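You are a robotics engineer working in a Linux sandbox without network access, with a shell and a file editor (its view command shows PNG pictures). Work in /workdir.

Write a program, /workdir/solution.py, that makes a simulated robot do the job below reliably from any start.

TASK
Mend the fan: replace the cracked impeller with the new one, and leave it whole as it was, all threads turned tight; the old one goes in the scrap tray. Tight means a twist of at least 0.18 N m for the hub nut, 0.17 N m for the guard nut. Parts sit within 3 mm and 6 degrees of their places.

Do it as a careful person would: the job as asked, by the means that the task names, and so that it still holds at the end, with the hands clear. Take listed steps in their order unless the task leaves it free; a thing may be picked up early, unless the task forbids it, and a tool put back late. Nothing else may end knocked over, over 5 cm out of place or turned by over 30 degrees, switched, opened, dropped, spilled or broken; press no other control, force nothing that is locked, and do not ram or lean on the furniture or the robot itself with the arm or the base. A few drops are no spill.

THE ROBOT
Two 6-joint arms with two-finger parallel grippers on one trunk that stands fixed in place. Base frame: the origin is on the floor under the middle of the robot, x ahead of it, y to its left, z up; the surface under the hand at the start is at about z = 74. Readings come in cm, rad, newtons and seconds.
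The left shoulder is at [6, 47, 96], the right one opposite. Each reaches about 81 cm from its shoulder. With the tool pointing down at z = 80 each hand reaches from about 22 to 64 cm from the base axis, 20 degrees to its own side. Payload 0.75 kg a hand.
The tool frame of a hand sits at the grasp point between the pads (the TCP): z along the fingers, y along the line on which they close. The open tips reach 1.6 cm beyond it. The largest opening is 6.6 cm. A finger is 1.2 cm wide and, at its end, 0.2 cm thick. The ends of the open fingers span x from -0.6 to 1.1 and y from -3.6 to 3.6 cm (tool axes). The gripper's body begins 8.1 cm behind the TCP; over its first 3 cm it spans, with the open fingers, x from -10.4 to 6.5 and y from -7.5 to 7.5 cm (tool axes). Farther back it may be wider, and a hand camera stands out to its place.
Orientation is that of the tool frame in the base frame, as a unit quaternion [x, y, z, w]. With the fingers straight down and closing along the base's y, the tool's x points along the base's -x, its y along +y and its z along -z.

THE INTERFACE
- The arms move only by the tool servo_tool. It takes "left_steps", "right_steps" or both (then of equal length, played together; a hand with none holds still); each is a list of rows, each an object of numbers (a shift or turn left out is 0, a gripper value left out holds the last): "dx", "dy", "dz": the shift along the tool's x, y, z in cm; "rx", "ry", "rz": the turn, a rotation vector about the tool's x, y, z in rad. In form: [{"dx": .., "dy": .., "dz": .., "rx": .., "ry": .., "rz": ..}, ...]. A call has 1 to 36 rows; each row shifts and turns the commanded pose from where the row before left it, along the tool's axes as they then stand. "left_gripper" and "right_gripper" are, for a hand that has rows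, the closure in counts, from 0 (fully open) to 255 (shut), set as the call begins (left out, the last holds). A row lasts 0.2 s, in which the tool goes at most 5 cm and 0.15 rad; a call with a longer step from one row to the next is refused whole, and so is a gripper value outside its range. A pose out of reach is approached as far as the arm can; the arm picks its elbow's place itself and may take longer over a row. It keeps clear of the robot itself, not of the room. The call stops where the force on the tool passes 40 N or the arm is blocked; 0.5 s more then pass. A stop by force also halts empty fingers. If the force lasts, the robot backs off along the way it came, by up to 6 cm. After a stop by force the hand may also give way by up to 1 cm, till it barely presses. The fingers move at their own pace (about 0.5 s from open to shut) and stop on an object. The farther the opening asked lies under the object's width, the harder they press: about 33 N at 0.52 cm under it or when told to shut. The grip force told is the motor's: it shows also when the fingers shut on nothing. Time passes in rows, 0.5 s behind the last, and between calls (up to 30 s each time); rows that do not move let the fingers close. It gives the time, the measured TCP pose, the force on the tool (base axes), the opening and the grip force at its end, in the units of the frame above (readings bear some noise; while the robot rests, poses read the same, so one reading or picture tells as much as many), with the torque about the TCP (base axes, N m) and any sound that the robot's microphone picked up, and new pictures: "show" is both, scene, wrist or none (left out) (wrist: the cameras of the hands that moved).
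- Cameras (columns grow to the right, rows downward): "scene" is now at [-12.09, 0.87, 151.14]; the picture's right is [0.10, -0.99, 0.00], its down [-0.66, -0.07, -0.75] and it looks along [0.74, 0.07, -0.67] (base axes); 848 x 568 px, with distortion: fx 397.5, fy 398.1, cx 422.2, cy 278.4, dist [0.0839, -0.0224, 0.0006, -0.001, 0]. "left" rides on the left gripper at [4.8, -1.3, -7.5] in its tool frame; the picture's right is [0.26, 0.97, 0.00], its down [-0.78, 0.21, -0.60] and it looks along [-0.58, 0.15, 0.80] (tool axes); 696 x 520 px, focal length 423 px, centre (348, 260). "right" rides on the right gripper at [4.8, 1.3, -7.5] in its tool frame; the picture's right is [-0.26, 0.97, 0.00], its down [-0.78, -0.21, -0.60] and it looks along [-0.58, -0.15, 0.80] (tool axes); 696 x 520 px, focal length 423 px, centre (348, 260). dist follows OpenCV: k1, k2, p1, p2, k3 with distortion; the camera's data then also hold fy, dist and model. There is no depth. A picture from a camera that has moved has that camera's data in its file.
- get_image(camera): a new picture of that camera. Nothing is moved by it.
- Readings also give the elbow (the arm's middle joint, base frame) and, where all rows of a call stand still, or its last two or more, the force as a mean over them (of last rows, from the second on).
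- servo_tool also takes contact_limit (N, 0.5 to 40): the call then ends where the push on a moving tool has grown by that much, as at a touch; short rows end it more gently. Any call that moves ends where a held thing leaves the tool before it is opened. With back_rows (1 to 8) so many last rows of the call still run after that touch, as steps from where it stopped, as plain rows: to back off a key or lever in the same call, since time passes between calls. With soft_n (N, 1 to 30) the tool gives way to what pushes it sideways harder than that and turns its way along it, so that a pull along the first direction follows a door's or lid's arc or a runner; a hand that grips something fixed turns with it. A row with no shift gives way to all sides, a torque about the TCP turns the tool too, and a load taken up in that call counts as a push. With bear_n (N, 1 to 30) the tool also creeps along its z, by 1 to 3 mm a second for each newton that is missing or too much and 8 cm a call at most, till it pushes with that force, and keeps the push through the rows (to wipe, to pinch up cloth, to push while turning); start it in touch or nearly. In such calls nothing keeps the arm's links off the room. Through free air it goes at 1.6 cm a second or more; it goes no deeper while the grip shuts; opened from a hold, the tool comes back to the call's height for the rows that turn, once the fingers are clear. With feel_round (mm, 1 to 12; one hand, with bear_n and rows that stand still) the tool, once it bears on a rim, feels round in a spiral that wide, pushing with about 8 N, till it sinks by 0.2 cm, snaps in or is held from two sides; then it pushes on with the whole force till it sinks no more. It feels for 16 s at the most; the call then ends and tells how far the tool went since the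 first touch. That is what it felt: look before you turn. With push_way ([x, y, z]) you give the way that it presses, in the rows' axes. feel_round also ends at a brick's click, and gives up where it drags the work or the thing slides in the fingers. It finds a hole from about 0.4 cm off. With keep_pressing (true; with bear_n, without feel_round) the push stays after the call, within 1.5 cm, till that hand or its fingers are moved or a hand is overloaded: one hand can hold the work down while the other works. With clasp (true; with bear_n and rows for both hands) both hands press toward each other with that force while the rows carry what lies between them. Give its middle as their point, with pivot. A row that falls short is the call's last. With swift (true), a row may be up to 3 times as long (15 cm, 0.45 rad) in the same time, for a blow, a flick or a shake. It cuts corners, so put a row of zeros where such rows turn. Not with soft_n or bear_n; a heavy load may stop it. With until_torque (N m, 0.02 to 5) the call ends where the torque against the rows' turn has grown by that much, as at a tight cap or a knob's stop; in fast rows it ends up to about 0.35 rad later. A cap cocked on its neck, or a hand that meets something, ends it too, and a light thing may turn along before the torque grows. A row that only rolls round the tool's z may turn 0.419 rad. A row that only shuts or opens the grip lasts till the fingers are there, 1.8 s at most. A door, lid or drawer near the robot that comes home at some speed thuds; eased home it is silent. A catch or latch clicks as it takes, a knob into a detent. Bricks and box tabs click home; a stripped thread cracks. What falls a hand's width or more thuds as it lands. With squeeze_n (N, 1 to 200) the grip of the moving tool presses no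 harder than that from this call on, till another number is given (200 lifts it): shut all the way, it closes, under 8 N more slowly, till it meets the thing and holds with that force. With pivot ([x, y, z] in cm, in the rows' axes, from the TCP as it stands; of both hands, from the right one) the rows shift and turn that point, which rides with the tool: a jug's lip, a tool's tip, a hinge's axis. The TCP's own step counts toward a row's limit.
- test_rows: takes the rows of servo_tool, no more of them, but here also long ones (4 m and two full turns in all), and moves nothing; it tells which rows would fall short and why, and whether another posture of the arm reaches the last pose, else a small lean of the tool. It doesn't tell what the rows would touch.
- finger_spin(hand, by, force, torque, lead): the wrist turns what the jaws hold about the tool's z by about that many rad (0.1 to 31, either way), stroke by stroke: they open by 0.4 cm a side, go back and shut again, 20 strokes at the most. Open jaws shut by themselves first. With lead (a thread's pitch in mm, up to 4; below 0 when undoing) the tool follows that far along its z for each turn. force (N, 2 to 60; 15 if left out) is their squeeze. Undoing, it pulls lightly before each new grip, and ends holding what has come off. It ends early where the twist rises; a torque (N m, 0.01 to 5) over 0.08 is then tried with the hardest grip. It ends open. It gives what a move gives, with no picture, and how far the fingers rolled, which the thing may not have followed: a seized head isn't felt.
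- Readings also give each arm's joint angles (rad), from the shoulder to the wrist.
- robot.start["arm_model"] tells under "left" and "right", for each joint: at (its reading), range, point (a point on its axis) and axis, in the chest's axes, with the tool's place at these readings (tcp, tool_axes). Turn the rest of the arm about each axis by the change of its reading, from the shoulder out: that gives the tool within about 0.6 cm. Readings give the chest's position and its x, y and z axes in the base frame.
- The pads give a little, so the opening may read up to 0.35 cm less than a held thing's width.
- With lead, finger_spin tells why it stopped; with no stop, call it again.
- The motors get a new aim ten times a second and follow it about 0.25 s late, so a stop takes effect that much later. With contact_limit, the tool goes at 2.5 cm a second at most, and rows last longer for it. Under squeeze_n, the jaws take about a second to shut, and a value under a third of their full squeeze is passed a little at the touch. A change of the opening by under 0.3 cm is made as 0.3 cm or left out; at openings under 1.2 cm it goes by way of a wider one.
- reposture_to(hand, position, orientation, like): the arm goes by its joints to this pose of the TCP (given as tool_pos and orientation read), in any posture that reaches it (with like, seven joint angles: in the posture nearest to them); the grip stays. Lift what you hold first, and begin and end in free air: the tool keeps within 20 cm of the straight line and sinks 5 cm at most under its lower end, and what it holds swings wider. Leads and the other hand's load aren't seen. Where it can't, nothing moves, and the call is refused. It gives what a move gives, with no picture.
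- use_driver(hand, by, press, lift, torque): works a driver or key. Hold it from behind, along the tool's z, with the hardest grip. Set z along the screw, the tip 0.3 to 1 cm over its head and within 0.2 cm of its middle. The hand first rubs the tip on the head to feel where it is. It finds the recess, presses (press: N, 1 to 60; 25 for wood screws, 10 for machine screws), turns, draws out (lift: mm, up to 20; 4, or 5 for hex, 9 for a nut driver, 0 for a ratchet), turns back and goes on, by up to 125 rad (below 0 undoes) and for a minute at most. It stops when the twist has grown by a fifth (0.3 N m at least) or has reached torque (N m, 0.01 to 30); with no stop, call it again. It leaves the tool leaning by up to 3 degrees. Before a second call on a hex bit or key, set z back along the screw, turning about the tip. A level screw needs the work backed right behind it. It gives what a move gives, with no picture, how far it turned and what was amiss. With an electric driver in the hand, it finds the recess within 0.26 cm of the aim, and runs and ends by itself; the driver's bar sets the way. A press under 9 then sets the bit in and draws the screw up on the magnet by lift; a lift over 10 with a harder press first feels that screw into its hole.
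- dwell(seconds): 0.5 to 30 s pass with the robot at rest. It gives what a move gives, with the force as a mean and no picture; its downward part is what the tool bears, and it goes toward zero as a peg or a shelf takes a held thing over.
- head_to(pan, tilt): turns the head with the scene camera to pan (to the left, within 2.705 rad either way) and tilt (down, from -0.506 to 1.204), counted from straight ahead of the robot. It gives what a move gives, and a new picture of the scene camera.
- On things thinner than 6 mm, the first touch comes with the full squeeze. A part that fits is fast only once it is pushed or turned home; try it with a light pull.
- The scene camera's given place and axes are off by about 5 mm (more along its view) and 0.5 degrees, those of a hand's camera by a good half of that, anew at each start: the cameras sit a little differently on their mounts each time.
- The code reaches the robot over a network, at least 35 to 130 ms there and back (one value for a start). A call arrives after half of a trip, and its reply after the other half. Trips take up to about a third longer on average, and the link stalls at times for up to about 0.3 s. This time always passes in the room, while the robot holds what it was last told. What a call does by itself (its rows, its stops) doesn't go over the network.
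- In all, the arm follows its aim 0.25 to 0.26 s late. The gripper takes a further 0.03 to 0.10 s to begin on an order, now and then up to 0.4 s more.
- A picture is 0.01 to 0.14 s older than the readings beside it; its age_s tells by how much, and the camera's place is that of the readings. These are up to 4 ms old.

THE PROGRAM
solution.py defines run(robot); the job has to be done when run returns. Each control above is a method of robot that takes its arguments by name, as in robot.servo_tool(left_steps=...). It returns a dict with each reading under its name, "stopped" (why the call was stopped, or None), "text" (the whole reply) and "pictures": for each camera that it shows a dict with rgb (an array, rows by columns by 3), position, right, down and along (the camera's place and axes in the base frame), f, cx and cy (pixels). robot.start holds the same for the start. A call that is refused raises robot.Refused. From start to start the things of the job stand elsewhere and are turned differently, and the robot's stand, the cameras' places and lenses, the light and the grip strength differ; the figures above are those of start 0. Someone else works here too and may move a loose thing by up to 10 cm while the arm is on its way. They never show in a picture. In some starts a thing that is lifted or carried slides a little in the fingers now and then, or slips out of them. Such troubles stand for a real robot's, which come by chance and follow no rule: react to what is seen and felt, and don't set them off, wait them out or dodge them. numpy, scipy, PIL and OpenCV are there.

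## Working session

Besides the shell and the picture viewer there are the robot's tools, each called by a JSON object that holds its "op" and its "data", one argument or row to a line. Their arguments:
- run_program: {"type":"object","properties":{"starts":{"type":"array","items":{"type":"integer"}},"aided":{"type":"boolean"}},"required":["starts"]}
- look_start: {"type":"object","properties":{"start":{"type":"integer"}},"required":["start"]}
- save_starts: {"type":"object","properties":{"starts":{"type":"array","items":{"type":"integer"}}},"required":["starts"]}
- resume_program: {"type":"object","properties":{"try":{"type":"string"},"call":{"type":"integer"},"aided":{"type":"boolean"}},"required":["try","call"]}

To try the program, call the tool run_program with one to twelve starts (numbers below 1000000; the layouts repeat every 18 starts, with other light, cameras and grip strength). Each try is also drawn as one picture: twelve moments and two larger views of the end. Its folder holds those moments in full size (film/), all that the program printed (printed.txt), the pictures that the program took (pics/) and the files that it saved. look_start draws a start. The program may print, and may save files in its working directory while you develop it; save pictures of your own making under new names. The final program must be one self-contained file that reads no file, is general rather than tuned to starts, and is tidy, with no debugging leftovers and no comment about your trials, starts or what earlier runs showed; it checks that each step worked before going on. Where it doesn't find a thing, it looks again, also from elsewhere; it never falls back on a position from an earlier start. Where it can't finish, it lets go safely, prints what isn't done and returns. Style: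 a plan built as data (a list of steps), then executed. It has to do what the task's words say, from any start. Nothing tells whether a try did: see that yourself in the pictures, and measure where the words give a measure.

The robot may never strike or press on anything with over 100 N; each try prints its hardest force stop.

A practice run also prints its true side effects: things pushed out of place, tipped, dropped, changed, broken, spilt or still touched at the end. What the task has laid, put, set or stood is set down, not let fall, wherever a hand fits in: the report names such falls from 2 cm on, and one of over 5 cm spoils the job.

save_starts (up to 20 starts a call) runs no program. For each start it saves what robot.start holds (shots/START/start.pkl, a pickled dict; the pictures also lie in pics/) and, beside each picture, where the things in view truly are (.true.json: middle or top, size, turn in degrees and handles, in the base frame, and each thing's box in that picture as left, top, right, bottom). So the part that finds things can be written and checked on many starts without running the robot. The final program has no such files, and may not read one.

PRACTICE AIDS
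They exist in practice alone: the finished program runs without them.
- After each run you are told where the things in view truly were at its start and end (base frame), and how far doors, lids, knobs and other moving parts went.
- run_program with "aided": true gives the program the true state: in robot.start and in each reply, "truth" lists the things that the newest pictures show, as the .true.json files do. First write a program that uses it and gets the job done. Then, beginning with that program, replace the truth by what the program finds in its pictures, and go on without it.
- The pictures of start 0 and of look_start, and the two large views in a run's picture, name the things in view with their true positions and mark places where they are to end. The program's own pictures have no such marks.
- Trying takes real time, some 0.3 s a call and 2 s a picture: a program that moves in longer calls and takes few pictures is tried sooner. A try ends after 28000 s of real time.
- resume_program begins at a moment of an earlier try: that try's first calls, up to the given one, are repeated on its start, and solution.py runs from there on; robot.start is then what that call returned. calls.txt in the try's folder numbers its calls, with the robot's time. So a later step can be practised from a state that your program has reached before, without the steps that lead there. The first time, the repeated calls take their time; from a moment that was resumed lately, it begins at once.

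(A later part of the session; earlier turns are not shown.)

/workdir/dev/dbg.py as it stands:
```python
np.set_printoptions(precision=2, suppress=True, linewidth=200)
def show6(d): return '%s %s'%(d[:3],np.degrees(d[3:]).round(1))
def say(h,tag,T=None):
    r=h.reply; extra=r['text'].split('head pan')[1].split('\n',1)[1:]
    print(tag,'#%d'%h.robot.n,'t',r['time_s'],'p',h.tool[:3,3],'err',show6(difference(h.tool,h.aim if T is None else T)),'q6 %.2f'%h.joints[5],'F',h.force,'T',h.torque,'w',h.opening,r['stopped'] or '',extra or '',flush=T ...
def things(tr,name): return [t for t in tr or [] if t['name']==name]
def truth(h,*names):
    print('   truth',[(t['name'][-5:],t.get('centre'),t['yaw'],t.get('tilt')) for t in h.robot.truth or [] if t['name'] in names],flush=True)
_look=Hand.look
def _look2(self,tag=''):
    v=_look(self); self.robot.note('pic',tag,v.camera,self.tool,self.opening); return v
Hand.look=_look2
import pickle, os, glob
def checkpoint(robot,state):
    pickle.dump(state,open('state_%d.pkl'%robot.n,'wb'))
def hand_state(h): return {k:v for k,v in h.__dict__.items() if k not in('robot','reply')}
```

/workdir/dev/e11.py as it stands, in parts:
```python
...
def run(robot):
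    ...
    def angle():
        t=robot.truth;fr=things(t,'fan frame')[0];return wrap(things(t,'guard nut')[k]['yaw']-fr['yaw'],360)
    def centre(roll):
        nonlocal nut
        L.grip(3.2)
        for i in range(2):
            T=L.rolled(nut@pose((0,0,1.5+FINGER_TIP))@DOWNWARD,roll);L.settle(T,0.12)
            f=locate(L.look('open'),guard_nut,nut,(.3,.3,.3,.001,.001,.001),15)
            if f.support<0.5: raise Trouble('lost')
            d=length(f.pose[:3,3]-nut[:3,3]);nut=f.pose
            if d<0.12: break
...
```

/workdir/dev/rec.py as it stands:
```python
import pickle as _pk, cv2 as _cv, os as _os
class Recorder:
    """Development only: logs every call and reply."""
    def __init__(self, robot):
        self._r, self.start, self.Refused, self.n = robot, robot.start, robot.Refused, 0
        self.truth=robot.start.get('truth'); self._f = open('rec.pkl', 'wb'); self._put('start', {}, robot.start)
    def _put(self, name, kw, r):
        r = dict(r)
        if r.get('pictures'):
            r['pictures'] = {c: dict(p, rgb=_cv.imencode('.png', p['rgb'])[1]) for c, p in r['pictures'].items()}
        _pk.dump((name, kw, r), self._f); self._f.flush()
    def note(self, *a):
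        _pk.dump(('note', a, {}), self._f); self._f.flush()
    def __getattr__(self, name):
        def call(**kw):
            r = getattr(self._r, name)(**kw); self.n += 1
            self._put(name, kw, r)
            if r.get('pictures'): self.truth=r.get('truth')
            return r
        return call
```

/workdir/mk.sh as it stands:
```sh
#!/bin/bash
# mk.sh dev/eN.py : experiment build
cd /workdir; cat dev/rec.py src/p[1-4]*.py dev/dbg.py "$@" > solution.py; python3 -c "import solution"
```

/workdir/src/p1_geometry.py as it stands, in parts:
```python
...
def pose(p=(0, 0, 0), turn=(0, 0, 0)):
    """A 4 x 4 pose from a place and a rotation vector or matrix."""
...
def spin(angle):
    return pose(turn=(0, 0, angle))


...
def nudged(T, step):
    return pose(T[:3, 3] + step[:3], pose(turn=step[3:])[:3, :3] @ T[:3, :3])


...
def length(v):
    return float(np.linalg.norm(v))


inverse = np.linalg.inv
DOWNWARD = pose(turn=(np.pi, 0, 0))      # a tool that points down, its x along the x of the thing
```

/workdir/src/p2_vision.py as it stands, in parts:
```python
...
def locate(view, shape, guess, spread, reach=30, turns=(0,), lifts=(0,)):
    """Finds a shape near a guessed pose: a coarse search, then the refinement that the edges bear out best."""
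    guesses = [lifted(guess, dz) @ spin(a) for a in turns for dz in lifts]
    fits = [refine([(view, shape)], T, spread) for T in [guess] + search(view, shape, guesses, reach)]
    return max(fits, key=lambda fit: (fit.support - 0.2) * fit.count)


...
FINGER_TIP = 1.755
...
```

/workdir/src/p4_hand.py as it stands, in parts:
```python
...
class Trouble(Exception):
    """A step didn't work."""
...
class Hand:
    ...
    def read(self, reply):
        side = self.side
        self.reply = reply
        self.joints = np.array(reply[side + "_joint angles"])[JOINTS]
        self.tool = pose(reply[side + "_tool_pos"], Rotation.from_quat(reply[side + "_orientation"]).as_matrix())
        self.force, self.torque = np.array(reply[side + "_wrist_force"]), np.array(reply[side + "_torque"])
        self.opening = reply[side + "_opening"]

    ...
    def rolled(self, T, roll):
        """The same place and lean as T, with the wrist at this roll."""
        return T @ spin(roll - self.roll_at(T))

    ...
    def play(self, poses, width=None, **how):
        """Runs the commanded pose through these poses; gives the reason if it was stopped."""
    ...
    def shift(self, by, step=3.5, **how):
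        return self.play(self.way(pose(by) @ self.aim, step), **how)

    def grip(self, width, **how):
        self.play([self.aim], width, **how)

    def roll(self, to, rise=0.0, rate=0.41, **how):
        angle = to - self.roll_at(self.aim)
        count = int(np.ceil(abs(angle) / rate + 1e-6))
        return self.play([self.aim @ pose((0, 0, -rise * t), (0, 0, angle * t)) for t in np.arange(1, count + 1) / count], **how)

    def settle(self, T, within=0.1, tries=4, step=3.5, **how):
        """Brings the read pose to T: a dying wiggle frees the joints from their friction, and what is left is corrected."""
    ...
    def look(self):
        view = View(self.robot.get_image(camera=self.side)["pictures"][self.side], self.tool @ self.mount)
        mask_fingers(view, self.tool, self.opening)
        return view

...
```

{"op": "run_program", "data": {
  "starts": [1,8,10,13],
  "aided": true
}}

```text
start 1: the program crashed; ended at 240 s after 158 calls; force stops 0; side effects: fan nut2 is still touched; picture: runs/014_start1/film.png
truly, at the start (base frame, cm): fan frame middle [41.7, 22.0, 79.7], turned -71.0 degrees; new impeller middle [52.4, 58.6, 76.0], turned 141.0 degrees; fan guard middle [42.7, 22.3, 86.3], turned -71.0 degrees; hub nut middle [41.7, 22.0, 85.0], turned -71.0 degrees; guard nut middle [51.1, 25.1, 85.7], turned -71.0 degrees; guard nut middle [34.3, 28.5, 85.7], turned -71.0 degrees; guard nut middle [39.7, 12.3, 85.7], turned -71.0 degrees; cracked impeller middle [41.7, 22.0, 81.8], turned -71.0 degrees; fan scrap top [37.0, -15.7, 74.4], turned -89.0 degrees; scrap tray middle [37.0, -15.7, 75.7], turned -89.0 degrees; leaflet middle [73.5, 12.2, 87.3], turned -105.0 degrees
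truly, at the end (base frame, cm): fan frame middle [41.6, 22.0, 79.7], turned -72.0 degrees; new impeller middle [52.4, 58.6, 76.0], turned 141.0 degrees; fan guard middle [42.6, 22.3, 86.3], turned -72.0 degrees; hub nut middle [41.6, 22.0, 85.0], turned -72.0 degrees; guard nut middle [51.0, 25.1, 85.7], turned -72.0 degrees; guard nut middle [34.2, 28.6, 85.7], turned -72.0 degrees; guard nut middle [39.5, 12.3, 85.7], turned -74.0 degrees; cracked impeller middle [41.6, 22.0, 81.8], turned -72.0 degrees; fan scrap top [37.0, -15.7, 74.4], turned -89.0 degrees; scrap tray middle [37.0, -15.7, 75.7], turned -89.0 degrees; leaflet middle [73.5, 12.2, 87.3], turned -105.0 degrees
> 12.0 [41.6, 22.0, 79.7]
   back -2.0 0.2
roll #61 t 103.6 p [39.97 12.   87.58] err [0.34 0.12 0.17] [ 0.3 -0.8 -1.6] q6 0.68 F [1.5 0.4 1.6] T [ 0.02 -0.04 -0.51] w 2.3  
RESULT down -2.0 -> 12.0 [41.7, 22.0, 79.7]
   back -3.0 0.22
roll #75 t 120.4 p [39.98 11.94 87.76] err [ 0.42  0.56 -0.36] [ 0.8 -0.2 -1.3] q6 0.67 F [1.7 1.3 1.1] T [ 0.07  0.01 -0.58] w 2.3  
RESULT out -3.0 -> 12.0 [41.7, 22.0, 79.7]
   back -2.0 0.21
roll #89 t 137.9 p [39.55 12.02 87.68] err [-0.37 -0.29 -0.51] [ 0.5  0.2 -2.2] q6 0.67 F [ 0.6 -2.3  0.3] T [-0.07  0.03 -0.5 ] w 2.3  
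RESULT in -2.0 -> 12.0 [41.7, 22.0, 79.7]
   back -2.0 0.21
roll #105 t 161.3 p [39.97 11.96 87.7 ] err [-0.24  0.25 -0.33] [ 0.8  0.1 -1.7] q6 0.68 F [-0.7  1.9  0.2] T [ 0.06  0.08 -0.53] w 2.3  
RESULT tan -2.0 -> 12.0 [41.7, 22.0, 79.7]
   back -2.0 0.24
roll #122 t 187.5 p [39.49 12.02 87.6 ] err [ 0.25  0.19 -0.25] [ 0.4 -0.5 -1.8] q6 0.67 F [ 3.  -1.5  2.1] T [ 0.06 -0.05 -0.57] w 2.3  
RESULT -tan -2.0 -> 13.0 [41.7, 22.0, 79.7]
   back -2.0 0.2
roll #138 t 210.4 p [39.33 12.06 87.81] err [-0.57  0.19 -1.14] [ 1.2  0.9 -2. ] q6 0.67 F [-1.  -1.  -5.9] T [-0.05  0.03 -0.56] w 2.26  
RESULT up2 -2.0 -> 12.0 [41.6, 22.0, 79.7]
   back -2.0 0.25
Traceback (most recent call last):
  File "solution.py", line 555, in run
    L.grip(0);L.shift(push);L.roll(-0.7,rate=rate,**({'swift':True} if rate>1 else {}));say(L,'roll');L.shift(-push)
                            ~~~~~~^^^^^^^^^^^^^^^^^^^^^^^^^^^^^^^^^^^^^^^^^^^^^^^^^^^^^
  File "solution.py", line 469, in roll
    return self.play([self.aim @ pose((0, 0, -rise * t), (0, 0, angle * t)) for t in np.arange(1, count + 1) / count], **how)
           ~~~~~~~~~^^^^^^^^^^^^^^^^^^^^^^^^^^^^^^^^^^^^^^^^^^^^^^^^^^^^^^^^^^^^^^^^^^^^^^^^^^^^^^^^^^^^^^^^^^^^^^^^^^^^^^^^^
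  File "solution.py", line 441, in play
    self.read(self.robot.servo_tool(**order, **how))
              ~~~~~~~~~~~~~~~~~~~~~^^^^^^^^^^^^^^^^
  File "solution.py", line 16, in call
    r = getattr(self._r, name)(**kw); self.n += 1
Refused: row 1 steps farther than a row can; nothing moved

start 8: the program crashed; ended at 208 s after 148 calls; force stops 0; side effects: fan nut2 is still touched; picture: runs/014_start8/film.png
truly, at the start (base frame, cm): fan frame middle [43.3, 16.9, 79.7], turned -136.0 degrees; new impeller middle [48.2, 54.4, 76.0], turned 114.0 degrees; fan guard middle [44.0, 16.1, 86.3], turned -136.0 degrees; hub nut middle [43.3, 16.9, 85.0], turned -136.0 degrees; guard nut middle [50.2, 9.8, 85.7], turned -136.0 degrees; guard nut middle [46.0, 26.4, 85.7], turned -136.0 degrees; guard nut middle [33.7, 14.4, 85.7], turned -136.0 degrees; cracked impeller middle [43.3, 16.9, 81.8], turned -136.0 degrees; fan scrap top [37.3, -16.5, 74.4], turned -103.0 degrees; scrap tray middle [37.3, -16.5, 75.7], turned -103.0 degrees; leaflet middle [71.2, 18.3, 87.3], turned -91.0 degrees
truly, at the end (base frame, cm): fan frame middle [43.2, 17.1, 79.7], turned -136.0 degrees; new impeller middle [48.2, 54.4, 76.0], turned 114.0 degrees; fan guard middle [43.9, 16.3, 86.3], turned -136.0 degrees; hub nut middle [43.2, 17.1, 85.0], turned -136.0 degrees; guard nut middle [50.0, 9.9, 85.7], turned -136.0 degrees; guard nut middle [46.0, 26.6, 85.7], turned -136.0 degrees; guard nut middle [33.6, 14.7, 85.7], turned -138.0 degrees; cracked impeller middle [43.2, 17.1, 81.8], turned -136.0 degrees; fan scrap top [37.3, -16.5, 74.4], turned -103.0 degrees; scrap tray middle [37.3, -16.5, 75.7], turned -103.0 degrees; leaflet middle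 [71.2, 18.3, 87.3], turned -91.0 degrees
2.0 [43.3, 16.9, 79.7]
   back -3.0 0.19
roll #52 t 75.3 p [34.37 14.82 87.98] err [0.56 0.13 0.36] [-0.1 -1.  -1.1] q6 0.68 F [2.4 2.1 6.3] T [ 0.06 -0.01 -0.36] w 2.29  
RESULT down -3.0 -> 11.0 [43.3, 16.9, 79.7]
   back -2.0 0.21
roll #66 t 92.2 p [34.01 14.87 87.98] err [ 0.68  0.29 -0.11] [ 0.6 -0.5 -0.7] q6 0.68 F [ 2.3 -0.8  1.7] T [ 0.04 -0.06 -0.32] w 2.29  
RESULT out -2.0 -> 11.0 [43.3, 16.9, 79.7]
   back -2.0 0.2
roll #80 t 109.1 p [34.11 14.83 88.05] err [-0.16 -0.05 -0.04] [ 0.6 -0.2 -1.2] q6 0.69 F [-1.9  0.5  0. ] T [-0.11  0.   -0.31] w 2.28  
RESULT in -2.0 -> 11.0 [43.3, 16.9, 79.7]
   back -2.0 0.17
roll #97 t 134.9 p [34.47 14.78 88.1 ] err [0.49 0.59 0.  ] [ 0.8 -0.3 -0.7] q6 0.68 F [-0.3  1.6  0.4] T [ 0.03 -0.06 -0.3 ] w 2.28  
RESULT tan -2.0 -> 11.0 [43.3, 16.9, 79.7]
   back -2.0 0.21
roll #113 t 158.1 p [33.56 14.92 88.02] err [-0.12 -0.18 -0.22] [ 0.6  0.1 -1.6] q6 0.68 F [ 0.5 -1.2  1.5] T [ 0.05  0.01 -0.33] w 2.28  
RESULT -tan -2.0 -> 11.0 [43.3, 16.9, 79.7]
   back -2.0 0.23
roll #128 t 178.3 p [33.49 15.19 88.01] err [-0.24  0.47 -0.81] [ 1.6  0.9 -1. ] q6 0.68 F [-1.6  1.1 -6. ] T [-0.03  0.06 -0.27] w 2.28  
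RESULT up2 -2.0 -> 12.0 [43.2, 17.0, 79.7]
   back -2.0 0.22
Traceback (most recent call last):
  File "solution.py", line 555, in run
    L.grip(0);L.shift(push);L.roll(-0.7,rate=rate,**({'swift':True} if rate>1 else {}));say(L,'roll');L.shift(-push)
                            ~~~~~~^^^^^^^^^^^^^^^^^^^^^^^^^^^^^^^^^^^^^^^^^^^^^^^^^^^^^
  File "solution.py", line 469, in roll
    return self.play([self.aim @ pose((0, 0, -rise * t), (0, 0, angle * t)) for t in np.arange(1, count + 1) / count], **how)
           ~~~~~~~~~^^^^^^^^^^^^^^^^^^^^^^^^^^^^^^^^^^^^^^^^^^^^^^^^^^^^^^^^^^^^^^^^^^^^^^^^^^^^^^^^^^^^^^^^^^^^^^^^^^^^^^^^^
  File "solution.py", line 441, in play
    self.read(self.robot.servo_tool(**order, **how))
              ~~~~~~~~~~~~~~~~~~~~~^^^^^^^^^^^^^^^^
  File "solution.py", line 16, in call
    r = getattr(self._r, name)(**kw); self.n += 1
Refused: row 1 steps farther than a row can; nothing moved

start 10: the program crashed; ended at 272 s after 167 calls; force stops 0; side effects: fan nut2 is still touched; picture: runs/014_start10/film.png
truly, at the start (base frame, cm): fan frame middle [44.7, 23.4, 79.7], turned -74.0 degrees; new impeller middle [67.6, 50.6, 76.0], turned -39.0 degrees; fan guard middle [45.7, 23.7, 86.3], turned -74.0 degrees; hub nut middle [44.7, 23.4, 85.0], turned -74.0 degrees; guard nut middle [54.2, 26.1, 85.7], turned -74.0 degrees; guard nut middle [37.6, 30.3, 85.7], turned -74.0 degrees; guard nut middle [42.3, 13.8, 85.7], turned -74.0 degrees; cracked impeller middle [44.7, 23.4, 81.8], turned -74.0 degrees; fan scrap top [43.4, -19.7, 74.4], turned -112.0 degrees; scrap tray middle [43.4, -19.7, 75.7], turned -112.0 degrees
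truly, at the end (base frame, cm): fan frame middle [44.5, 23.5, 79.7], turned -75.0 degrees; new impeller middle [67.6, 50.6, 76.0], turned -39.0 degrees; fan guard middle [45.5, 23.7, 86.3], turned -75.0 degrees; hub nut middle [44.5, 23.5, 85.0], turned -75.0 degrees; guard nut middle [54.0, 26.0, 85.7], turned -75.0 degrees; guard nut middle [37.5, 30.5, 85.7], turned -75.0 degrees; guard nut middle [41.9, 13.9, 85.7], turned -77.0 degrees; cracked impeller middle [44.5, 23.5, 81.8], turned -75.0 degrees; fan scrap top [43.4, -19.7, 74.4], turned -112.0 degrees; scrap tray middle [43.4, -19.7, 75.7], turned -112.0 degrees; leaflet middle [82.4, 5.2, 87.3], turned -82.0 degrees
3.4, 79.7]
   back -2.0 0.23
roll #61 t 106.6 p [42.55 14.08 87.59] err [ 0.2   0.12 -0.02] [ 0.5 -0.1 -1. ] q6 0.68 F [-0.6  2.   5.1] T [ 0.12  0.06 -0.28] w 2.28  
RESULT down -2.0 -> 11.0 [44.6, 23.4, 79.7]
   back -2.0 0.21
roll #79 t 135.9 p [42.82 14.05 87.73] err [ 0.52  0.58 -0.28] [ 0.8 -0.3 -0.7] q6 0.68 F [-0.3  3.   0.2] T [ 0.07 -0.02 -0.31] w 2.28  
RESULT out -2.0 -> 11.0 [44.6, 23.4, 79.7]
   back -2.0 0.2
roll #95 t 159.6 p [42.3  14.08 87.62] err [-0.18 -0.3  -0.46] [ 0.7  0.5 -1.5] q6 0.68 F [ 0.4 -0.7  3.7] T [ 0.12  0.07 -0.22] w 2.28  
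RESULT in -2.0 -> 11.0 [44.6, 23.4, 79.7]
   back -2.0 0.22
roll #110 t 179.7 p [42.95 14.02 87.67] err [ 0.06  0.17 -0.2 ] [ 0.8 -0.1 -1.1] q6 0.68 F [-2.5  3.7  0.1] T [ 0.07 -0.02 -0.34] w 2.28  
RESULT tan -2.0 -> 12.0 [44.6, 23.4, 79.7]
   back -2.0 0.21
roll #130 t 215.3 p [42.1  14.08 87.74] err [ 0.2  -0.01 -0.63] [ 0.7  0.1 -1. ] q6 0.69 F [ 2.1 -0.9  0.6] T [-0.05 -0.01 -0.31] w 2.28  
RESULT -tan -2.0 -> 12.0 [44.6, 23.4, 79.7]
   back -1.0 0.21
roll #146 t 238.8 p [42.31 14.16 87.67] err [-0.07  0.27 -1.16] [ 1.2  0.8 -0.8] q6 0.69 F [ 0.  -1.2 -6.2] T [ 0.02 -0.04 -0.3 ] w 2.28  
RESULT up2 -1.0 -> 12.0 [44.5, 23.5, 79.7]
   back -2.0 0.21
Traceback (most recent call last):
  File "solution.py", line 555, in run
    L.grip(0);L.shift(push);L.roll(-0.7,rate=rate,**({'swift':True} if rate>1 else {}));say(L,'roll');L.shift(-push)
                            ~~~~~~^^^^^^^^^^^^^^^^^^^^^^^^^^^^^^^^^^^^^^^^^^^^^^^^^^^^^
  File "solution.py", line 469, in roll
    return self.play([self.aim @ pose((0, 0, -rise * t), (0, 0, angle * t)) for t in np.arange(1, count + 1) / count], **how)
           ~~~~~~~~~^^^^^^^^^^^^^^^^^^^^^^^^^^^^^^^^^^^^^^^^^^^^^^^^^^^^^^^^^^^^^^^^^^^^^^^^^^^^^^^^^^^^^^^^^^^^^^^^^^^^^^^^^
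  File "solution.py", line 441, in play
    self.read(self.robot.servo_tool(**order, **how))
              ~~~~~~~~~~~~~~~~~~~~~^^^^^^^^^^^^^^^^
  File "solution.py", line 16, in call
    r = getattr(self._r, name)(**kw); self.n += 1
Refused: row 1 steps farther than a row can; nothing moved

start 13: the program crashed; ended at 234 s after 155 calls; force stops 0; side effects: fan nut2 is still touched; picture: runs/014_start13/film.png
truly, at the start (base frame, cm): fan frame middle [43.5, 16.4, 79.7], turned -126.0 degrees; new impeller middle [52.3, 42.8, 76.0], turned -81.0 degrees; fan guard middle [44.3, 15.7, 86.3], turned -126.0 degrees; hub nut middle [43.5, 16.4, 85.0], turned -126.0 degrees; guard nut middle [51.5, 10.5, 85.7], turned -126.0 degrees; guard nut middle [44.5, 26.2, 85.7], turned -126.0 degrees; guard nut middle [34.4, 12.4, 85.7], turned -126.0 degrees; cracked impeller middle [43.5, 16.4, 81.8], turned -126.0 degrees; fan scrap top [46.4, -18.1, 74.4], turned -81.0 degrees; scrap tray middle [46.4, -18.1, 75.7], turned -81.0 degrees
truly, at the end (base frame, cm): fan frame middle [43.4, 16.5, 79.7], turned -127.0 degrees; new impeller middle [52.3, 42.8, 76.0], turned -81.0 degrees; fan guard middle [44.2, 15.9, 86.3], turned -127.0 degrees; hub nut middle [43.4, 16.5, 85.0], turned -127.0 degrees; guard nut middle [51.3, 10.6, 85.7], turned -127.0 degrees; guard nut middle [44.6, 26.4, 85.7], turned -127.0 degrees; guard nut middle [34.3, 12.7, 85.7], turned -129.0 degrees; cracked impeller middle [43.4, 16.5, 81.8], turned -127.0 degrees; fan scrap top [46.4, -18.1, 74.4], turned -81.0 degrees; scrap tray middle [46.4, -18.1, 75.7], turned -81.0 degrees; leaflet middle [75.4, 16.2, 87.3], turned -99.0 degrees
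[43.5, 16.4, 79.7]
   back -2.0 0.22
roll #55 t 85.7 p [35.15 12.55 87.7 ] err [0.62 0.12 0.41] [ 0.3 -1.1 -1.8] q6 0.67 F [0.8 2.1 5.4] T [ 0.13 -0.01 -0.6 ] w 2.29  
RESULT down -3.0 -> 11.0 [43.5, 16.4, 79.7]
   back -2.0 0.22
roll #70 t 105.7 p [34.8  12.62 87.65] err [ 0.81  0.41 -0.29] [ 1.  -0.8 -1.2] q6 0.68 F [ 3.  -0.2  2.2] T [-0.12  0.08 -0.58] w 2.29  
RESULT out -2.0 -> 12.0 [43.5, 16.4, 79.7]
   back -2.0 0.2
roll #84 t 123.2 p [34.82 12.6  87.74] err [-0.04  0.02 -0.2 ] [ 0.8 -0.2 -2.1] q6 0.68 F [-2.1  1.9 -0.6] T [-0.1   0.   -0.57] w 2.29  
RESULT in -2.0 -> 12.0 [43.5, 16.4, 79.7]
   back -2.0 0.23
roll #103 t 155.6 p [35.12 12.55 87.78] err [ 0.46  0.59 -0.28] [ 1.1 -0.5 -1.2] q6 0.68 F [-0.3  3.1  0.4] T [ 0.02  0.04 -0.57] w 2.29  
RESULT tan -2.0 -> 12.0 [43.5, 16.4, 79.7]
   back -3.0 0.2
roll #118 t 177.0 p [34.36 12.7  87.68] err [ 0.12 -0.15 -0.4 ] [ 0.6 -0.3 -1.8] q6 0.68 F [ 0.9 -2.5  1.2] T [ 0.    0.01 -0.57] w 2.29  
RESULT -tan -3.0 -> 12.0 [43.5, 16.4, 79.7]
   back -2.0 0.22
roll #135 t 203.6 p [34.61 12.86 87.82] err [ 0.13  0.5  -1.05] [ 1.7  0.3 -1.5] q6 0.68 F [ 1.   0.1 -5.2] T [-0.03  0.   -0.61] w 2.29  
RESULT up2 -2.0 -> 12.0 [43.4, 16.5, 79.7]
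   back -2.0 0.18
Traceback (most recent call last):
  File "solution.py", line 555, in run
    L.grip(0);L.shift(push);L.roll(-0.7,rate=rate,**({'swift':True} if rate>1 else {}));say(L,'roll');L.shift(-push)
                            ~~~~~~^^^^^^^^^^^^^^^^^^^^^^^^^^^^^^^^^^^^^^^^^^^^^^^^^^^^^
  File "solution.py", line 469, in roll
    return self.play([self.aim @ pose((0, 0, -rise * t), (0, 0, angle * t)) for t in np.arange(1, count + 1) / count], **how)
           ~~~~~~~~~^^^^^^^^^^^^^^^^^^^^^^^^^^^^^^^^^^^^^^^^^^^^^^^^^^^^^^^^^^^^^^^^^^^^^^^^^^^^^^^^^^^^^^^^^^^^^^^^^^^^^^^^^
  File "solution.py", line 441, in play
    self.read(self.robot.servo_tool(**order, **how))
              ~~~~~~~~~~~~~~~~~~~~~^^^^^^^^^^^^^^^^
  File "solution.py", line 16, in call
    r = getattr(self._r, name)(**kw); self.n += 1
Refused: row 1 steps farther than a row can; nothing moved
```

```bash
cd /workdir && grep -h RESULT runs/014_*/printed.txt | grep -E "plain|up " ; python3 - <<'E'
s=open('dev/e11.py').read()
a=s.index("    def centre(roll):")
s=s[:a]+'''    def centre(roll,z=1.5):
        nonlocal nut
        L.grip(3.2)
        for i in range(2):
            T=L.rolled(nut@pose((0,0,z+FINGER_TIP))@DOWNWARD,roll);L.settle(T,0.15,tries=2)
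            f=locate(L.look('open'),guard_nut,nut,(.3,.3,.3,.001,.001,.001),15)
            if f.support<0.5: raise Trouble('lost')
            d=length(f.pose[:3,3]-nut[:3,3]);nut=f.pose
            if d<0.15: break
    def fs(**kw):
        L.read(robot.finger_spin(hand='left',by=-2.0,lead=-1.0,**kw));L.aim=nudged(L.tool,L.lag);return L.reply['text'].split('head pan')[1].split('\\n',1)[1:]
    def flying(): L.roll(-1.5,rate=0.44,width=0,swift=True)
    def wiggle():
        L.grip(0);L.play([L.aim@spin(a) for a in [0.1,-0.3,-0.5]*10])
    def runup():
        L.grip(0);L.play([L.aim@spin(a) for a in [0.2,0.2,0.2,-0.24,-0.68,-1.1]],swift=True)
    def plain(): L.grip(0);L.roll(-0.5,rate=0.1)
    def slow(): L.grip(0);L.roll(-0.3,rate=0.02)
    def tilt():
        L.grip(0);A=L.aim;P=pose((0,0,FINGER_TIP))
        L.play([A@P@pose(turn=(0.06*np.cos(i*.8),0.06*np.sin(i*.8),0))@spin(-0.04*i)@inverse(P) for i in range(30)]+[A@spin(-1.2)])
    def cw():
        L.grip(0);o=[]
        for i in range(8): L.play([L.aim@spin(0.07)]*2);L.look('cw');o.append((angle(),L.torque[2]))
        return np.array(o).tolist()
    for name,fn,z in (('flying',flying,1.5),('runup',runup,1.5),('wiggle',wiggle,1.5),('deep',plain,1.0),('slow',slow,1.5),('tilt',tilt,1.5),('spin60',lambda:fs(force=60,torque=1.0),1.5),('spin30',lambda:fs(force=30),1.5),('cw',cw,1.5)):
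        centre(0.6,z);a0=angle();o=fn();tz=L.torque[2]
        L.look('after');a1=angle();print('RESULT',name,a0,'->',a1,tz,o or '',flush=True)
        for i in range(4):
            if angle()<4: break
            centre(-0.6);L.grip(0);L.roll(-0.6+min(2.5,np.radians(angle()+3)),rate=0.1);L.look('back')
            if angle()>4: print('   back',angle(),L.torque[2])
    L.grip(3.2);L.shift((0,0,4))
'''
open('dev/e12.py','w').write(s)
E
./mk.sh dev/e12.py
```

```text
RESULT plain fast 0.0 -> 12.0 [41.7, 22.0, 79.7]
RESULT up -2.0 -> 12.0 [41.6, 22.0, 79.7]
RESULT plain fast 0.0 -> 12.0 [44.7, 23.4, 79.7]
RESULT up -2.0 -> 11.0 [44.6, 23.4, 79.7]
RESULT plain fast 0.0 -> 12.0 [43.5, 16.4, 79.7]
RESULT up -2.0 -> 11.0 [43.5, 16.4, 79.7]
RESULT plain fast 0.0 -> 12.0 [43.3, 16.9, 79.7]
RESULT up -2.0 -> 12.0 [43.3, 16.9, 79.7]
```

{"op": "run_program", "data": {
  "starts": [8,10,13],
  "aided": true
}}

```text
start 8: the program crashed; ended at 72 s after 46 calls; force stops 0; side effects: fan nut2 is still touched; picture: runs/015_start8/film.png
truly, at the start (base frame, cm): fan frame middle [43.3, 16.9, 79.7], turned -136.0 degrees; new impeller middle [48.2, 54.4, 76.0], turned 114.0 degrees; fan guard middle [44.0, 16.1, 86.3], turned -136.0 degrees; hub nut middle [43.3, 16.9, 85.0], turned -136.0 degrees; guard nut middle [50.2, 9.8, 85.7], turned -136.0 degrees; guard nut middle [46.0, 26.4, 85.7], turned -136.0 degrees; guard nut middle [33.7, 14.4, 85.7], turned -136.0 degrees; cracked impeller middle [43.3, 16.9, 81.8], turned -136.0 degrees; fan scrap top [37.3, -16.5, 74.4], turned -103.0 degrees; scrap tray middle [37.3, -16.5, 75.7], turned -103.0 degrees; leaflet middle [71.2, 18.3, 87.3], turned -91.0 degrees
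truly, at the end (base frame, cm): fan frame middle [43.3, 16.8, 79.7], turned -135.0 degrees; new impeller middle [48.2, 54.4, 76.0], turned 114.0 degrees; fan guard middle [44.1, 16.1, 86.3], turned -135.0 degrees; hub nut middle [43.3, 16.8, 85.0], turned -135.0 degrees; guard nut middle [50.3, 9.8, 85.7], turned -135.0 degrees; guard nut middle [45.9, 26.4, 85.7], turned -135.0 degrees; guard nut middle [33.7, 14.4, 85.7], turned -138.0 degrees; cracked impeller middle [43.3, 16.8, 81.8], turned -135.0 degrees; fan scrap top [37.3, -16.5, 74.4], turned -103.0 degrees; scrap tray middle [37.3, -16.5, 75.7], turned -103.0 degrees; leaflet middle [71.2, 18.3, 87.3], turned -91.0 degrees
RESULT flying 0.0 -> 13.0 -0.59 
RESULT runup -3.0 -> 11.0 -0.47 
Traceback (most recent call last):
  File "solution.py", line 566, in run
    centre(0.6,z);a0=angle();o=fn();tz=L.torque[2]
                               ~~^^
  File "solution.py", line 553, in wiggle
    L.grip(0);L.play([L.aim@spin(a) for a in [0.1,-0.3,-0.5]*10])
              ~~~~~~^^^^^^^^^^^^^^^^^^^^^^^^^^^^^^^^^^^^^^^^^^^^^
  File "solution.py", line 441, in play
    self.read(self.robot.servo_tool(**order, **how))
              ~~~~~~~~~~~~~~~~~~~~~^^^^^^^^^^^^^^^^
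  File "solution.py", line 16, in call
    r = getattr(self._r, name)(**kw); self.n += 1
Refused: row 4 steps farther than a row can; nothing moved

start 10: the program crashed; ended at 73 s after 46 calls; force stops 0; side effects: fan nut2 is still touched; picture: runs/015_start10/film.png
truly, at the start (base frame, cm): fan frame middle [44.7, 23.4, 79.7], turned -74.0 degrees; new impeller middle [67.6, 50.6, 76.0], turned -39.0 degrees; fan guard middle [45.7, 23.7, 86.3], turned -74.0 degrees; hub nut middle [44.7, 23.4, 85.0], turned -74.0 degrees; guard nut middle [54.2, 26.1, 85.7], turned -74.0 degrees; guard nut middle [37.6, 30.3, 85.7], turned -74.0 degrees; guard nut middle [42.3, 13.8, 85.7], turned -74.0 degrees; cracked impeller middle [44.7, 23.4, 81.8], turned -74.0 degrees; fan scrap top [43.4, -19.7, 74.4], turned -112.0 degrees; scrap tray middle [43.4, -19.7, 75.7], turned -112.0 degrees
truly, at the end (base frame, cm): fan frame middle [44.7, 23.4, 79.7], turned -74.0 degrees; new impeller middle [67.6, 50.6, 76.0], turned -39.0 degrees; fan guard middle [45.7, 23.7, 86.3], turned -74.0 degrees; hub nut middle [44.7, 23.4, 85.0], turned -74.0 degrees; guard nut middle [54.2, 26.1, 85.7], turned -74.0 degrees; guard nut middle [37.6, 30.2, 85.7], turned -74.0 degrees; guard nut middle [42.3, 13.8, 85.7], turned -76.0 degrees; cracked impeller middle [44.7, 23.4, 81.8], turned -74.0 degrees; fan scrap top [43.4, -19.7, 74.4], turned -112.0 degrees; scrap tray middle [43.4, -19.7, 75.7], turned -112.0 degrees; leaflet middle [82.4, 5.2, 87.3], turned -82.0 degrees
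RESULT flying 0.0 -> 12.0 -0.41 
RESULT runup -2.0 -> 11.0 -0.45 
Traceback (most recent call last):
  File "solution.py", line 566, in run
    centre(0.6,z);a0=angle();o=fn();tz=L.torque[2]
                               ~~^^
  File "solution.py", line 553, in wiggle
    L.grip(0);L.play([L.aim@spin(a) for a in [0.1,-0.3,-0.5]*10])
              ~~~~~~^^^^^^^^^^^^^^^^^^^^^^^^^^^^^^^^^^^^^^^^^^^^^
  File "solution.py", line 441, in play
    self.read(self.robot.servo_tool(**order, **how))
              ~~~~~~~~~~~~~~~~~~~~~^^^^^^^^^^^^^^^^
  File "solution.py", line 16, in call
    r = getattr(self._r, name)(**kw); self.n += 1
Refused: row 4 steps farther than a row can; nothing moved

start 13: the program crashed; ended at 68 s after 45 calls; force stops 0; side effects: fan nut2 is still touched; picture: runs/015_start13/film.png
truly, at the start (base frame, cm): fan frame middle [43.5, 16.4, 79.7], turned -126.0 degrees; new impeller middle [52.3, 42.8, 76.0], turned -81.0 degrees; fan guard middle [44.3, 15.7, 86.3], turned -126.0 degrees; hub nut middle [43.5, 16.4, 85.0], turned -126.0 degrees; guard nut middle [51.5, 10.5, 85.7], turned -126.0 degrees; guard nut middle [44.5, 26.2, 85.7], turned -126.0 degrees; guard nut middle [34.4, 12.4, 85.7], turned -126.0 degrees; cracked impeller middle [43.5, 16.4, 81.8], turned -126.0 degrees; fan scrap top [46.4, -18.1, 74.4], turned -81.0 degrees; scrap tray middle [46.4, -18.1, 75.7], turned -81.0 degrees
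truly, at the end (base frame, cm): fan frame middle [43.5, 16.3, 79.7], turned -126.0 degrees; new impeller middle [52.3, 42.8, 76.0], turned -81.0 degrees; fan guard middle [44.3, 15.7, 86.3], turned -126.0 degrees; hub nut middle [43.5, 16.3, 85.0], turned -126.0 degrees; guard nut middle [51.5, 10.5, 85.7], turned -126.0 degrees; guard nut middle [44.5, 26.2, 85.7], turned -126.0 degrees; guard nut middle [34.4, 12.3, 85.7], turned -128.0 degrees; cracked impeller middle [43.5, 16.3, 81.8], turned -126.0 degrees; fan scrap top [46.4, -18.1, 74.4], turned -81.0 degrees; scrap tray middle [46.4, -18.1, 75.7], turned -81.0 degrees; leaflet middle [75.4, 16.2, 87.3], turned -99.0 degrees
RESULT flying 0.0 -> 12.0 -0.43 
RESULT runup -1.0 -> 11.0 -0.5 
Traceback (most recent call last):
  File "solution.py", line 566, in run
    centre(0.6,z);a0=angle();o=fn();tz=L.torque[2]
                               ~~^^
  File "solution.py", line 553, in wiggle
    L.grip(0);L.play([L.aim@spin(a) for a in [0.1,-0.3,-0.5]*10])
              ~~~~~~^^^^^^^^^^^^^^^^^^^^^^^^^^^^^^^^^^^^^^^^^^^^^
  File "solution.py", line 441, in play
    self.read(self.robot.servo_tool(**order, **how))
              ~~~~~~~~~~~~~~~~~~~~~^^^^^^^^^^^^^^^^
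  File "solution.py", line 16, in call
    r = getattr(self._r, name)(**kw); self.n += 1
Refused: row 4 steps farther than a row can; nothing moved
```

```bash
cd /workdir; ls; cat mk.sh; wc -l src/* dev/*
```

```text
dev
mk.sh
pics
runs
shots
solution.py
src
start0
v
#!/bin/bash
# mk.sh dev/eN.py : experiment build
cd /workdir; cat dev/rec.py src/p[1-4]*.py dev/dbg.py "$@" > solution.py; python3 -c "import solution"
   63 src/p1_geometry.py
  216 src/p2_vision.py
   56 src/p3_shapes.py
  148 src/p4_hand.py
   14 dev/a1.py
   18 dev/a2.py
   16 dev/dbg.py
   26 dev/e1.py
   10 dev/e10.py
   41 dev/e11.py
   53 dev/e12.py
   43 dev/e2.py
   17 dev/e3.py
   33 dev/e4.py
   22 dev/e5.py
   24 dev/e6.py
   24 dev/e7.py
   27 dev/e8.py
   63 dev/e9.py
   22 dev/f1.py
   27 dev/f2.py
   60 dev/f3.py
   22 dev/kin0.py
   46 dev/lab.py
   13 dev/ld.py
   49 dev/lib0.py
   36 dev/m1.py
   79 dev/m2.py
   30 dev/m3.py
   14 dev/mont.py
   62 dev/mot1.py
   59 dev/poses.pkl
   20 dev/rec.py
   20 dev/sh.py
   21 dev/t1.py
   11 dev/t2.py
   28 dev/top.py
   25 dev/vis0.py
 1558 total
```

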